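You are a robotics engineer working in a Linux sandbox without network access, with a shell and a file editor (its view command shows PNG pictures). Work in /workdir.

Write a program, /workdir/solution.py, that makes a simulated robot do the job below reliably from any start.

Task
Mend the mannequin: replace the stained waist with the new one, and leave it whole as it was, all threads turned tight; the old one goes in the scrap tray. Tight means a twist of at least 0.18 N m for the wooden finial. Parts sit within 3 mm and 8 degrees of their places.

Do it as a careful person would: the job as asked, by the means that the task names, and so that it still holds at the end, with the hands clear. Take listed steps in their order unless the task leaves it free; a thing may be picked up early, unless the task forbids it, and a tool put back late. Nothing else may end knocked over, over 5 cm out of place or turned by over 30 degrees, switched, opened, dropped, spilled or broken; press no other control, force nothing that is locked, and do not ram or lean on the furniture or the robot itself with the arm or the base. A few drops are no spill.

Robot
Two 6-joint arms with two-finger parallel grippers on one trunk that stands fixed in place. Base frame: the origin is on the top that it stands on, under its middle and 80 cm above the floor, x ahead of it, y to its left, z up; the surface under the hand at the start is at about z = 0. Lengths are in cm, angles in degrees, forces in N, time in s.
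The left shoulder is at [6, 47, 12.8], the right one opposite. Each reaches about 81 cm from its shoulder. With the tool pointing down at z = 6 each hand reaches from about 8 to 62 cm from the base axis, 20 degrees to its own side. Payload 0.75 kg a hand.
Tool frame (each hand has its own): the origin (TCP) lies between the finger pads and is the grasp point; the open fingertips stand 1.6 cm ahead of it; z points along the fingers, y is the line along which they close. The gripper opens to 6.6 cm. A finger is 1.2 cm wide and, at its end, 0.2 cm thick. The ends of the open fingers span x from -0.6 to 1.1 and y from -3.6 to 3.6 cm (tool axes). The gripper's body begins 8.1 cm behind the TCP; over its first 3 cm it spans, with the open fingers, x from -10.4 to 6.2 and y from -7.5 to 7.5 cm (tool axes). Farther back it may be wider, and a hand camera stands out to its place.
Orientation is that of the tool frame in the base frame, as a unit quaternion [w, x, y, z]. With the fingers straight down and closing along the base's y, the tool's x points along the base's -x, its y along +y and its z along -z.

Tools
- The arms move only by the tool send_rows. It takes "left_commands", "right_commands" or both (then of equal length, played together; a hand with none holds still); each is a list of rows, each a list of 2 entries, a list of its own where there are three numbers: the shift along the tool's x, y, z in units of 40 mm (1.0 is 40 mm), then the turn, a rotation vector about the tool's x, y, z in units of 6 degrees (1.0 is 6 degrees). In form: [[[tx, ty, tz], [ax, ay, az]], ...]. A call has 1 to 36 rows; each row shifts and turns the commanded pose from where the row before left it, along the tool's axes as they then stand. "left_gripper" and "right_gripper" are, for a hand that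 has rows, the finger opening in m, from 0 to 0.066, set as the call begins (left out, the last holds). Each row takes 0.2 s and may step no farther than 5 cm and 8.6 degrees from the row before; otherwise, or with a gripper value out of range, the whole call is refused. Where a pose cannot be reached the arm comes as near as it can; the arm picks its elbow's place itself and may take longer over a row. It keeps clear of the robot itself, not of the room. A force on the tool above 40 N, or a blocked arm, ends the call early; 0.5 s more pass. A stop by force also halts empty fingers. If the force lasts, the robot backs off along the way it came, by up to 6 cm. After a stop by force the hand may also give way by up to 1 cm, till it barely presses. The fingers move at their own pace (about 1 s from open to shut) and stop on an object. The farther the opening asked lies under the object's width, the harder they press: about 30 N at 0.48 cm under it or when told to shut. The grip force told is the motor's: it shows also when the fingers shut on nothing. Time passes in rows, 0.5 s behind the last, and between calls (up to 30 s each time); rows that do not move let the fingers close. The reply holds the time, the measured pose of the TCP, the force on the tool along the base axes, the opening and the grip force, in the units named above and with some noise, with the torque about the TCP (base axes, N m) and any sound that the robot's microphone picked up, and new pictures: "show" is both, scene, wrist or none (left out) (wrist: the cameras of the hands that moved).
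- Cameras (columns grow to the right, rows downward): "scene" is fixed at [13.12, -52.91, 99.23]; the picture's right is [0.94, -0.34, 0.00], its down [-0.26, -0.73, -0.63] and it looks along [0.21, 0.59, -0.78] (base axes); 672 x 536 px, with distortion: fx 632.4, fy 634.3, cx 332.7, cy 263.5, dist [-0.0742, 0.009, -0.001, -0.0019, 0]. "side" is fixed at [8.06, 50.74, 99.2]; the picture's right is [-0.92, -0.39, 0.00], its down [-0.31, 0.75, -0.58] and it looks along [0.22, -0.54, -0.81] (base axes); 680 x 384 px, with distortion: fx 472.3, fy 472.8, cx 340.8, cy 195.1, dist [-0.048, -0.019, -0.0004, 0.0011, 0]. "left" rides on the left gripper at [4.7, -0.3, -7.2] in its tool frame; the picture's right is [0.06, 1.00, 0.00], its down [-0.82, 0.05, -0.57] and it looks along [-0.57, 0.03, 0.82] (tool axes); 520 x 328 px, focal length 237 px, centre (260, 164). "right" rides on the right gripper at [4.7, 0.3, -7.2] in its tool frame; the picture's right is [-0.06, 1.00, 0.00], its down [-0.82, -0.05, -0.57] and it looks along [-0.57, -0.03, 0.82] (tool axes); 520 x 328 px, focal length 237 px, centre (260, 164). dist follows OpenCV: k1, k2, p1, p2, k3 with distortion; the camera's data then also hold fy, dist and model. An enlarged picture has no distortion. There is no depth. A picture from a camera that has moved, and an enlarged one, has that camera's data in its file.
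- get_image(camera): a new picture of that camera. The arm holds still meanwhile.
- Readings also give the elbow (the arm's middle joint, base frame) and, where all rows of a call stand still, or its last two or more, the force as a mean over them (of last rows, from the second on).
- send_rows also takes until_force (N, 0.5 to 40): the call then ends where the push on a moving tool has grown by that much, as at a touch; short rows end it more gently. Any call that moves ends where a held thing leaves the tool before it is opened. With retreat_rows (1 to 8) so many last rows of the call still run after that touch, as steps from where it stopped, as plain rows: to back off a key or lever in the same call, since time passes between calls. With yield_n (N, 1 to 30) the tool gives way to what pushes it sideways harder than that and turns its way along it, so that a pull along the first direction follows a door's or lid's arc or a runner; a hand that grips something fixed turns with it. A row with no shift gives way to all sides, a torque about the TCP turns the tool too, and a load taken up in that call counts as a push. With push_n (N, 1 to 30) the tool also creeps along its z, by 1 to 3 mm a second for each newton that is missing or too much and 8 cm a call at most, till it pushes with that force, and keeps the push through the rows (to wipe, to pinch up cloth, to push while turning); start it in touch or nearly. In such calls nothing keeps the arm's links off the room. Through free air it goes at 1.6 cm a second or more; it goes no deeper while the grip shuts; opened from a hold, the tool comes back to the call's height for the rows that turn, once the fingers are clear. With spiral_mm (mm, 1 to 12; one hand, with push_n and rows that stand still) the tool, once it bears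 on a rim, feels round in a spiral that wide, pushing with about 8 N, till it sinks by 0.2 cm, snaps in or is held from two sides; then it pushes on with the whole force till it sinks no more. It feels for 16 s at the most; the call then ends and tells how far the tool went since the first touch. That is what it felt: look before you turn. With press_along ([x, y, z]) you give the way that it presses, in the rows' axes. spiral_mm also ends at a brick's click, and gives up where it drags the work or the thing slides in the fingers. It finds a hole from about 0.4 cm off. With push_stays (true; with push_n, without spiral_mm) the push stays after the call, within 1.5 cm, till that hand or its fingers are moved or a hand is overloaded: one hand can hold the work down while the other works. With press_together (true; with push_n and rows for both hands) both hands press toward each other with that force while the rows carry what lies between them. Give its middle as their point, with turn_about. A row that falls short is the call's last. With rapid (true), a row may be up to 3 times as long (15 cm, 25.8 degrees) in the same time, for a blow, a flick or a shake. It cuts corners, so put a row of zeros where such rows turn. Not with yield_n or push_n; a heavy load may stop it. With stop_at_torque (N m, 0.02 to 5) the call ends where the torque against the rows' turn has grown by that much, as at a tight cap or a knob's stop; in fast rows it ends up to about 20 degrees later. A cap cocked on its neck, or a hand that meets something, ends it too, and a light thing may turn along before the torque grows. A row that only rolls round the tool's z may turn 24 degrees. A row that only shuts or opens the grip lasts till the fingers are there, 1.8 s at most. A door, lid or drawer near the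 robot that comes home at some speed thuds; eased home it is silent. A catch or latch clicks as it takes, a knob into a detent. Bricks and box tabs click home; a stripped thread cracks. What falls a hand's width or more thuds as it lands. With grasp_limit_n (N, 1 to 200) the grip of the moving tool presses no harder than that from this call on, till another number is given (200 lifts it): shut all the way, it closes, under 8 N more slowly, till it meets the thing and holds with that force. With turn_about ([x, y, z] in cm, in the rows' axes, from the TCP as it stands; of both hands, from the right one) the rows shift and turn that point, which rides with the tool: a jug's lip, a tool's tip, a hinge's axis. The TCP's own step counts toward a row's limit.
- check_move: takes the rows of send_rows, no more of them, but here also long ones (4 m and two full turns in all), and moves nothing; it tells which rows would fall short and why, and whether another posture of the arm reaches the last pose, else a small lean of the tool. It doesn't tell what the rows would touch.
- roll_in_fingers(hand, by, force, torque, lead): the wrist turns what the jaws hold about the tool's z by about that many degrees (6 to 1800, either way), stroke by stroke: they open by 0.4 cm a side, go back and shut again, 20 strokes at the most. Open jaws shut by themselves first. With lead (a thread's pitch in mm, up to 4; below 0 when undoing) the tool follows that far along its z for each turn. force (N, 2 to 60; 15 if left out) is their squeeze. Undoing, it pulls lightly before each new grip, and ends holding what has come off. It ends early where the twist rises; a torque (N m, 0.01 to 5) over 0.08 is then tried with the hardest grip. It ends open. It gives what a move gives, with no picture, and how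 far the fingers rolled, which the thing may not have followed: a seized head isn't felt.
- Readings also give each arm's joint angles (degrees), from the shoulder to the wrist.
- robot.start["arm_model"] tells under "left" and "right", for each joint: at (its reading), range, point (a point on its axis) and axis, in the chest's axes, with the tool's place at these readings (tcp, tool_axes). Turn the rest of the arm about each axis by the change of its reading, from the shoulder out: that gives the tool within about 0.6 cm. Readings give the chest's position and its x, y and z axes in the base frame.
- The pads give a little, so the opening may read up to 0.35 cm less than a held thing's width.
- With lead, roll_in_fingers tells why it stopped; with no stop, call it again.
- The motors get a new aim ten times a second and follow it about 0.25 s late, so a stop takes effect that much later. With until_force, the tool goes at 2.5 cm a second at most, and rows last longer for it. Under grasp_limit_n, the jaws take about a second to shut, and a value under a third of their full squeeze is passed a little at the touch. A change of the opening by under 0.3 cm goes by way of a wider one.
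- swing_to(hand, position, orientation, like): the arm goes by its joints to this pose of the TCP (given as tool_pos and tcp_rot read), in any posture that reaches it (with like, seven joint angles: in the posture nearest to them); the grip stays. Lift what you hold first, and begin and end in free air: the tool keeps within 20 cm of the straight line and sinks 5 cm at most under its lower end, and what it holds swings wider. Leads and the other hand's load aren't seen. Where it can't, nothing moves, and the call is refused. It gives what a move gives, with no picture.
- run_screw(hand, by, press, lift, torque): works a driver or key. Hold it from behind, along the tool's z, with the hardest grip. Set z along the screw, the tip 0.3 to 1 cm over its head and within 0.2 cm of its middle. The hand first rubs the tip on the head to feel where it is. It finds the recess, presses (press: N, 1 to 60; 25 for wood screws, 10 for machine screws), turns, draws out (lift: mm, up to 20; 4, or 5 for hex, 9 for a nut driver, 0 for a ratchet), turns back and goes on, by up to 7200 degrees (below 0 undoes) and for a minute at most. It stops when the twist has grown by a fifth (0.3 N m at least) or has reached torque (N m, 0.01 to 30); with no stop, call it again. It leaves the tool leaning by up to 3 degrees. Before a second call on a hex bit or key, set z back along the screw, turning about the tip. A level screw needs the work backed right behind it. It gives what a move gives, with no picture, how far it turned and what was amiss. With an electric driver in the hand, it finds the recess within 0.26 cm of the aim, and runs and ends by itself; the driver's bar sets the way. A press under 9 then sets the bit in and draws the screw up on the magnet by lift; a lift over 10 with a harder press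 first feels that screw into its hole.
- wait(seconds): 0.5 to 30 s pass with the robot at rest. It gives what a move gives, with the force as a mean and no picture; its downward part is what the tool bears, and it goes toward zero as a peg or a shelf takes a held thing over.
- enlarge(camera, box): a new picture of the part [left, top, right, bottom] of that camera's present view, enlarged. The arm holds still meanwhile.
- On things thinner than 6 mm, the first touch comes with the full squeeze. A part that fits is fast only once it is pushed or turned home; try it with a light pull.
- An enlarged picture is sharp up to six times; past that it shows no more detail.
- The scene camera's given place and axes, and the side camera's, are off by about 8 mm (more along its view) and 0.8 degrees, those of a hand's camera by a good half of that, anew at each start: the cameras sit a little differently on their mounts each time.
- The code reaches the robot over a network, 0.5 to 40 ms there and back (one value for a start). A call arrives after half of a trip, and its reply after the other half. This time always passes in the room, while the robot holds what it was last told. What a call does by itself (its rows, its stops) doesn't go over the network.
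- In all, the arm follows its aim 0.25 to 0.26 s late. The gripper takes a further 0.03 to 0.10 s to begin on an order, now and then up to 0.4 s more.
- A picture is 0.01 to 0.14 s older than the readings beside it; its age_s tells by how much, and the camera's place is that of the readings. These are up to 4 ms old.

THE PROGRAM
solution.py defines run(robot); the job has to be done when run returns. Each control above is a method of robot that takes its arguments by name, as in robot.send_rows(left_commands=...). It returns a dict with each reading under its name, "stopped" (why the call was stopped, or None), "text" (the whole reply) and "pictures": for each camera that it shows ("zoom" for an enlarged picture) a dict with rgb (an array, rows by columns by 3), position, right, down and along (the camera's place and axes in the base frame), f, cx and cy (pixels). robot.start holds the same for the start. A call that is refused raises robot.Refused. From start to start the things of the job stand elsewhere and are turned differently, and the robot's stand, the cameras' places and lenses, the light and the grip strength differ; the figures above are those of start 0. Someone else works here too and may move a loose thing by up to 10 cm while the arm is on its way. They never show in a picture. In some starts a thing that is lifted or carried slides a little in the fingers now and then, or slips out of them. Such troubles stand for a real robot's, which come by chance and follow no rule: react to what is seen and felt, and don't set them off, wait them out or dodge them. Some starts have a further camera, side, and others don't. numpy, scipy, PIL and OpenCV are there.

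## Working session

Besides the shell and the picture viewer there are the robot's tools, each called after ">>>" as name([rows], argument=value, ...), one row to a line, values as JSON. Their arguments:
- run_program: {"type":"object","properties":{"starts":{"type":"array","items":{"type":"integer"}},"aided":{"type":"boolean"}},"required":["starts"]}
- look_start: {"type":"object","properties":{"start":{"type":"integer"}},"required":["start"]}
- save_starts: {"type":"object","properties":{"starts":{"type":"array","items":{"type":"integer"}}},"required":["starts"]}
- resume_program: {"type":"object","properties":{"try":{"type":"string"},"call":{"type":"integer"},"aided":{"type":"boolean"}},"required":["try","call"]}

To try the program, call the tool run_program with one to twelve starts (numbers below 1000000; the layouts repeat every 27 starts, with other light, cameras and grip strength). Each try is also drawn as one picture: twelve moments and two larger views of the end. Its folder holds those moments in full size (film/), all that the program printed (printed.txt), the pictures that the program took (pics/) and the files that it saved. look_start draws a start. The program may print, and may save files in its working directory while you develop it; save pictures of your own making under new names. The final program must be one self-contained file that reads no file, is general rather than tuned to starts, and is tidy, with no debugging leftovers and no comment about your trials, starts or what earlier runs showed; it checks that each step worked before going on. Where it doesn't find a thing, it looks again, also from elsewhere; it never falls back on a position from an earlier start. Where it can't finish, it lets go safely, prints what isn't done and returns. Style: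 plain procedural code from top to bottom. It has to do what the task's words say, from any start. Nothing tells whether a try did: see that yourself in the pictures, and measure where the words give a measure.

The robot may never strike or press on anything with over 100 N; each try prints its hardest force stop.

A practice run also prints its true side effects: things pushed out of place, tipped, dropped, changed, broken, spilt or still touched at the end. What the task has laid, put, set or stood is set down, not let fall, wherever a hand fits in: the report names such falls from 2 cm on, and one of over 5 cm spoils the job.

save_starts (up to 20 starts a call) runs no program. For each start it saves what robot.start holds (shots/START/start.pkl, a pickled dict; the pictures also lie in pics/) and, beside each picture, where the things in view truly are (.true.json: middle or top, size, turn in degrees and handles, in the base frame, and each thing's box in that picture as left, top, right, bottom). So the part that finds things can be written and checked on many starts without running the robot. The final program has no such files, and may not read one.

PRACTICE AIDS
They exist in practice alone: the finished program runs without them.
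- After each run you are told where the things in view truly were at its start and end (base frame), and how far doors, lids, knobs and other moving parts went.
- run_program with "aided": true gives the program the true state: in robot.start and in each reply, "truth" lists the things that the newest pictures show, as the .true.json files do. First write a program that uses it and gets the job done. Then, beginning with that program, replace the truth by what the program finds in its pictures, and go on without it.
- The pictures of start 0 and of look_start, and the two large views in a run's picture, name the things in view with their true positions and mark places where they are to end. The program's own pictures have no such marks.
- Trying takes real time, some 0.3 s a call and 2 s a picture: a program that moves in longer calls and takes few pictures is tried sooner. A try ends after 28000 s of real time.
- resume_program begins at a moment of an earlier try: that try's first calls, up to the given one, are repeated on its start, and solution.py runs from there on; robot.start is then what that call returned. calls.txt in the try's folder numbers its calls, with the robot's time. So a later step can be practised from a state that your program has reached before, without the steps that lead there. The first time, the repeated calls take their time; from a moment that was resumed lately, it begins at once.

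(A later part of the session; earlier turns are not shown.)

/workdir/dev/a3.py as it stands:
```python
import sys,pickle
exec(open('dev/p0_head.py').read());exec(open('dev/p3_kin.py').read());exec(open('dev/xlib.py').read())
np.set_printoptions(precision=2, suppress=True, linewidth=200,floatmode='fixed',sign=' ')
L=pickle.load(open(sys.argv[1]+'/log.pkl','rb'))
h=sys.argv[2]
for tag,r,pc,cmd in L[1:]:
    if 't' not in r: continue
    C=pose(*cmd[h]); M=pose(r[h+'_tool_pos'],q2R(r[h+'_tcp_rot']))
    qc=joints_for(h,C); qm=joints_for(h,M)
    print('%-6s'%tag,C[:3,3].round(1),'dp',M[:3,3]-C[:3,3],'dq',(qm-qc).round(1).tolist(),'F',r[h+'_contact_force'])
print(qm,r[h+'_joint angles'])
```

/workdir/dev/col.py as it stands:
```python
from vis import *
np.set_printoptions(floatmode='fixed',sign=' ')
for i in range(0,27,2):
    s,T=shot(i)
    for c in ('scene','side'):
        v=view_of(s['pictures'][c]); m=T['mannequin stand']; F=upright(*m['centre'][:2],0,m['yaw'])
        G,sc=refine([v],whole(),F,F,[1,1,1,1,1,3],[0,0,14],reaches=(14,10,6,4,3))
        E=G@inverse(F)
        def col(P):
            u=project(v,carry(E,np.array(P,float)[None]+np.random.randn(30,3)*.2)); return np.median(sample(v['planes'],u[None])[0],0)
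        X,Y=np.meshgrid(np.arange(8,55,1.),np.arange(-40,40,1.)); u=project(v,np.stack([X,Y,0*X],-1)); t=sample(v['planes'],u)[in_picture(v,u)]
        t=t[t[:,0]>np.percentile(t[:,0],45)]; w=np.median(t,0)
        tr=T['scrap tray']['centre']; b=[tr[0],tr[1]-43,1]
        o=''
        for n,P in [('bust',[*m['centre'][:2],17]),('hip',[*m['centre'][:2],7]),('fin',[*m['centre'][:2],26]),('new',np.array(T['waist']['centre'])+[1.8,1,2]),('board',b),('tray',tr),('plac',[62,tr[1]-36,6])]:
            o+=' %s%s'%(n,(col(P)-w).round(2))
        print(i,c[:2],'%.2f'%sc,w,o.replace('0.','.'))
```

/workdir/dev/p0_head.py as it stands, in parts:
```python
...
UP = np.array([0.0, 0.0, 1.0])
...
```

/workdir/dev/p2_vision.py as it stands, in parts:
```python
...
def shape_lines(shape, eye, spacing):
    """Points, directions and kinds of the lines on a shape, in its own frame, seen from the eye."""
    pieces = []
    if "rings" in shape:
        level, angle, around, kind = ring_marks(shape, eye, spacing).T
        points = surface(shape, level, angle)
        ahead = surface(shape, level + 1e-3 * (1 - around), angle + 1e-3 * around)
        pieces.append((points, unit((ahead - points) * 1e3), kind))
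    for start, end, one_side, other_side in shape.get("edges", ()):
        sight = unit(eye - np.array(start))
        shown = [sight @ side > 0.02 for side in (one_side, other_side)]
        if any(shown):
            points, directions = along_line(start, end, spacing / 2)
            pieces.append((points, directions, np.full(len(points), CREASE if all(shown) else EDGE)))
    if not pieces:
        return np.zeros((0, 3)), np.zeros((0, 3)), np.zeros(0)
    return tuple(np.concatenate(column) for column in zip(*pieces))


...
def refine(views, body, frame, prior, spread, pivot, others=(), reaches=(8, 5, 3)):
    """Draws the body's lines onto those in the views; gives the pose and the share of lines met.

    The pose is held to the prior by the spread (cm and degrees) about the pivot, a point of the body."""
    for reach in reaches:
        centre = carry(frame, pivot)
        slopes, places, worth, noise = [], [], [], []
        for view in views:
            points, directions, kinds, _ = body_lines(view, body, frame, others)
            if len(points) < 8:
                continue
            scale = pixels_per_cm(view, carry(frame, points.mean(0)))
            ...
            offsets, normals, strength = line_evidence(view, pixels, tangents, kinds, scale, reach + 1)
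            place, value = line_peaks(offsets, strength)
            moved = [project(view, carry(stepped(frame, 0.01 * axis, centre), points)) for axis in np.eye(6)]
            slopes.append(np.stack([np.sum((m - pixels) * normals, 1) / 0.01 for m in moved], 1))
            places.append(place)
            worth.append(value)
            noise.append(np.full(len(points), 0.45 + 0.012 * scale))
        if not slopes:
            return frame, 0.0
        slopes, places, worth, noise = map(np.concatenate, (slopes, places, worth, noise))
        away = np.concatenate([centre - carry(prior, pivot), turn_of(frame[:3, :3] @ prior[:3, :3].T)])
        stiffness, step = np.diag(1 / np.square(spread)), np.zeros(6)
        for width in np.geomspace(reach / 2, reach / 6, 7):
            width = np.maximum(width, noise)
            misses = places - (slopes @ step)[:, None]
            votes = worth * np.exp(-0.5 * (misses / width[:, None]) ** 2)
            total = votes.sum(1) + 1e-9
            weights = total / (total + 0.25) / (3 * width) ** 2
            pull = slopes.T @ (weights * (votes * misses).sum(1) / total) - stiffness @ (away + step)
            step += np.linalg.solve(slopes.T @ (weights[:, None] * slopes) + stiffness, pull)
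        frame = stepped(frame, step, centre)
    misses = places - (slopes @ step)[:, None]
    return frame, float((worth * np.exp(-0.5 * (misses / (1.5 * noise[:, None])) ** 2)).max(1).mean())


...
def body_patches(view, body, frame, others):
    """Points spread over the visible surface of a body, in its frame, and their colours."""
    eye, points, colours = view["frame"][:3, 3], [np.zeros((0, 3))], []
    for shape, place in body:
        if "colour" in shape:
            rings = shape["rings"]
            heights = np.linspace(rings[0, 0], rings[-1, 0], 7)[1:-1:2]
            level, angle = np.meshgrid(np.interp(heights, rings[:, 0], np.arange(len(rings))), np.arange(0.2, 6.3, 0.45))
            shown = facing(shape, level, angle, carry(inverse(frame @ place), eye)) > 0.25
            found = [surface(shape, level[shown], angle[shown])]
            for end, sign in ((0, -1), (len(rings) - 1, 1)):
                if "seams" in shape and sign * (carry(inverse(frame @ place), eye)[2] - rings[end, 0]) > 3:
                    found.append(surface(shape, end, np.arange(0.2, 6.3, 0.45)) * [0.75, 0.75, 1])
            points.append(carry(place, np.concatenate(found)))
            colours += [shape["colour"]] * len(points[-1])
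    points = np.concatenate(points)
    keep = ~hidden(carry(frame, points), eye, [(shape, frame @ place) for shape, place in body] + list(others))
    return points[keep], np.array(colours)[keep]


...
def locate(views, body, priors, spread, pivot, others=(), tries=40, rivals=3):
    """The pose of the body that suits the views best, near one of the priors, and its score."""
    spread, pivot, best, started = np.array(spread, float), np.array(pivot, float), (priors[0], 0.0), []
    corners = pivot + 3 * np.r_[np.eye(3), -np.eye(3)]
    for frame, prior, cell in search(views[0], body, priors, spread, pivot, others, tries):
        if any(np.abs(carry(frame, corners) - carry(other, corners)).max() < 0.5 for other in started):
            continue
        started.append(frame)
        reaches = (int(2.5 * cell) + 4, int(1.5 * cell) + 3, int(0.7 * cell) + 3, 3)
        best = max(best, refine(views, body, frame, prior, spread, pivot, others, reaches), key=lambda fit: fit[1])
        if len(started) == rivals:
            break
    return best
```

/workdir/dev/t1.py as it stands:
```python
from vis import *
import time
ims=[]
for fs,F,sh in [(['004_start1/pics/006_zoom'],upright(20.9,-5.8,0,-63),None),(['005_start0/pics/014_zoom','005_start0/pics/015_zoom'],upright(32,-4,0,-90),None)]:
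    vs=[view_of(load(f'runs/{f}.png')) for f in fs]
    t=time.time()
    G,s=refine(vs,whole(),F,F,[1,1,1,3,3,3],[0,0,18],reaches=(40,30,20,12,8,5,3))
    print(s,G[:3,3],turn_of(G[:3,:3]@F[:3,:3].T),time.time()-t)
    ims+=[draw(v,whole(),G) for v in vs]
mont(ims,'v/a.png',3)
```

```bash
cd /workdir; mkdir -p dev/old; cp dev/p?_*.py dev/x.py dev/old/; mv dev/e?.py dev/a3.py dev/a4.py dev/t1.py dev/xlib.py dev/col.py dev/old/
python3 - <<'E'
import numpy as np
from scipy.spatial.transform import Rotation as R
B=np.eye(4); B[:3,:3]=R.from_rotvec(np.radians([0,-.5,0])).as_matrix(); B[:3,3]=[.18,0,-.14]
C=np.array([(1.17, 1.23, -0.6), (0.76, 0.02, 1.73), (-0.23, -0.01, 1.65), (-1.5, 0.35, -1.8)])
print((C@B[:3,:3].T+B[:3,3]).round(2).tolist())
s=1; M=np.eye(4); M[:3,:3]=R.from_matrix([[0.06*s,-0.8169,-0.5737],[0.9982,0.049*s,0.0344*s],[0,-0.5747,0.8184]]).as_matrix(); M[:3,3]=[4.7,-.3,-7.2]
print((B@M).round(4))
E
cat > dev/p1_shapes.py <<'E'

# ---------------------------------------------------------------- the things' shapes

EDGE, CREASE, SEAM, TAPE = range(4)
SEAMS = [(-90, TAPE)] + [(angle, SEAM) for angle in (0, 180, -127.5, -52.5, 52.5, 127.5)]
FINGERTIP = 1.6
COLOURS = {
    "cloth": [(-1.6, 1), (0.14, 0.37), (0.03, 0.17)],
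    "stained": [(-2.0, 1), (0.24, 0.65), (0.05, 0.26)],
    "wood": [(-2.2, 0.3), (0.4, 1.1), (0.26, 0.66)],
    "red": [(-2.0, 0.3), (0.55, 2), (0.66, 2)],
    "black": [(-4, -0.85), (-0.2, 0.3), (-0.15, 0.2)],
    "bare": [(-0.8, 0.5), (-0.13, 0.12), (-0.08, 0.07)],
}


def rectangle(half_x, half_y, z, normal):
    corners = [(half_x, half_y, z), (-half_x, half_y, z), (-half_x, -half_y, z), (half_x, -half_y, z)]
    return [(corners[i], corners[i - 1], normal, normal) for i in range(4)]


def box(half_x, half_y, low, high):
    """The edges of a box, each with the normals of the two faces that meet there."""
    corners = [(half_x, half_y), (-half_x, half_y), (-half_x, -half_y), (half_x, -half_y)]
    normals = np.array([(1, 0, 0), (0, 1, 0), (-1, 0, 0), (0, -1, 0)])
    edges = []
    for i in range(4):
        edges += [((*corners[i - 1], low), (*corners[i], low), normals[i], -UP),
                  ((*corners[i - 1], high), (*corners[i], high), normals[i], UP),
                  ((*corners[i - 1], low), (*corners[i - 1], high), normals[i], normals[i - 1])]
    return edges


def ringed(rings, colour):
    """A shape from its rings: height, half length, half depth, offset toward the back.

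    Its blocks (middle and half sizes, with round ends) enclose it."""
    rings = np.array(rings, float)
    blocks = [(0, (low[3] + high[3]) / 2, (low[0] + high[0]) / 2, *np.maximum(low, high)[1:3], (high[0] - low[0]) / 2)
              for low, high in zip(rings, rings[1:])]
    return {"rings": rings, "colour": colour, "blocks": blocks, "size": (*rings[:, 1:3].max(0), rings[-1, 0])}


def section(rings, colour="cloth"):
    bore = rectangle(0.75, 0.55, 0, -UP) + rectangle(0.75, 0.55, rings[-1][0], UP)
    return {**ringed(rings, colour), "seams": SEAMS, "edges": bore}


def turned(profile, colour):
    return ringed([(z, radius, radius, 0) for z, radius in profile], colour)


def open_box(half_x, half_y, height, colour):
    walls = [(side * half_x, 0, height / 2, 0.2, half_y, height / 2) for side in (1, -1)]
    walls += [(0, side * half_y, height / 2, half_x, 0.2, height / 2) for side in (1, -1)]
    return {"edges": box(half_x, half_y, 0, height), "colour": colour, "blocks": walls, "size": (half_x, half_y, height)}


def post_above(low):
    """What shows of the stand's post above a height."""
    return {"edges": [], "blocks": [(0, 0, POST_TOP / 2, 0.8, 0.6, POST_TOP / 2)]}


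def fingers(opening):
    """The outline of the fingertips in the tool's frame."""
    edges = []
    for side in (1, -1):
        corners = np.array([(1.36, 1.23, -0.73), (0.92, 0.02, 1.6), (-0.06, -0.01, 1.51), (-1.3, 0.35, -1.95)])
        corners[:, 1] = side * (corners[:, 1] + opening / 2)
        edges += [(corners[i], corners[i + 1], UP, -UP) for i in range(3)]
    return {"edges": edges}


WAIST = [(0, 3.83, 2.72, 0), (1.55, 3.28, 2.38, 0), (2.56, 3.3, 2.38, 0), (4, 3.58, 2.47, 0)]
SHAPES = {
    "base": turned([(0, 7.18), (0.82, 7.17), (1.8, 2)], "black"),
    "hip": section([(0, 4.63, 3.11, 0), (2.28, 4.87, 3.37, 0), (4.31, 4.52, 3.08, 0), (6, 3.83, 2.72, 0)]),
    "stained waist": section(WAIST, "stained"),
    "new waist": section(WAIST),
    "bust": section([(0, 3.58, 2.47, 0), (2.6, 4.26, 2.83, -0.22), (3.6, 4.38, 2.8, -0.26), (5, 4.56, 2.47, 0)]),
    "shoulder": section([(0, 4.56, 2.47, 0), (1.6, 5.27, 2.04, 0), (2.8, 1.81, 1.6, 0)]),
    "neck": section([(0, 1.81, 1.6, 0), (0.88, 1.5, 1.48, 0), (2.2, 1.45, 1.45, 0)]),
    "finial": turned([(0, 1.46), (1.42, 1.44), (1.78, 1.3), (2.08, 0.56), (2.51, 0.52), (2.78, 0.75),
                      (3.17, 0.61), (3.4, 0.12)], "wood"),
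    "tray": open_box(7.5, 6, 3, "red"),
}
SEAT = {"hip": 4.8, "stained waist": 10.8, "new waist": 10.8, "bust": 14.8, "shoulder": 19.8, "neck": 22.6,
        "finial": 24.8}
POST_TOP = 26.1

E
python3 - <<'E'
s=open('/workdir/dev/p2_vision.py').read()
s=s.replace('''    """Draws the body's lines onto those in the views; gives the pose and the share of lines met.

    The pose is held to the prior by the spread (cm and degrees) about the pivot, a point of the body."""''','''    """Draws the body's lines onto those in the views; gives the pose, the share of lines met and the covariance.

    The pose is held to the prior by the spread (cm and degrees) about the pivot, a point of the body."""''')
s=s.replace("            return frame, 0.0\n","            return frame, 0.0, None\n")
s=s.replace("""            step += np.linalg.solve(slopes.T @ (weights[:, None] * slopes) + stiffness, pull)
""","""            covariance = np.linalg.inv(slopes.T @ (weights[:, None] * slopes) + stiffness)
            step += covariance @ pull
""")
s=s.replace("/ (1.5 * noise[:, None])) ** 2)).max(1).mean())","/ (1.5 * noise[:, None])) ** 2)).max(1).mean()), covariance")
s=s.replace("(priors[0], 0.0), []","(priors[0], 0.0, None), []").replace("near one of the priors, and its score.","near one of the priors, with its score and covariance.")
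s=s.replace('''        if "colour" in shape:
            rings = shape["rings"]''','''        if "rings" in shape:
            rings = shape["rings"]''')
open('/workdir/dev/p2_vision.py','w').write(s)
E
```

```text
[[1.36, 1.23, -0.73], [0.92, 0.02, 1.6], [-0.06, -0.01, 1.51], [-1.3, 0.35, -1.95]]
[[ 5.9900e-02 -8.1180e-01 -5.8080e-01  4.9427e+00]
 [ 9.9820e-01  4.9100e-02  3.4400e-02 -3.0000e-01]
 [ 5.0000e-04 -5.8180e-01  8.1330e-01 -7.2987e+00]
 [ 0.0000e+00  0.0000e+00  0.0000e+00  1.0000e+00]]
```

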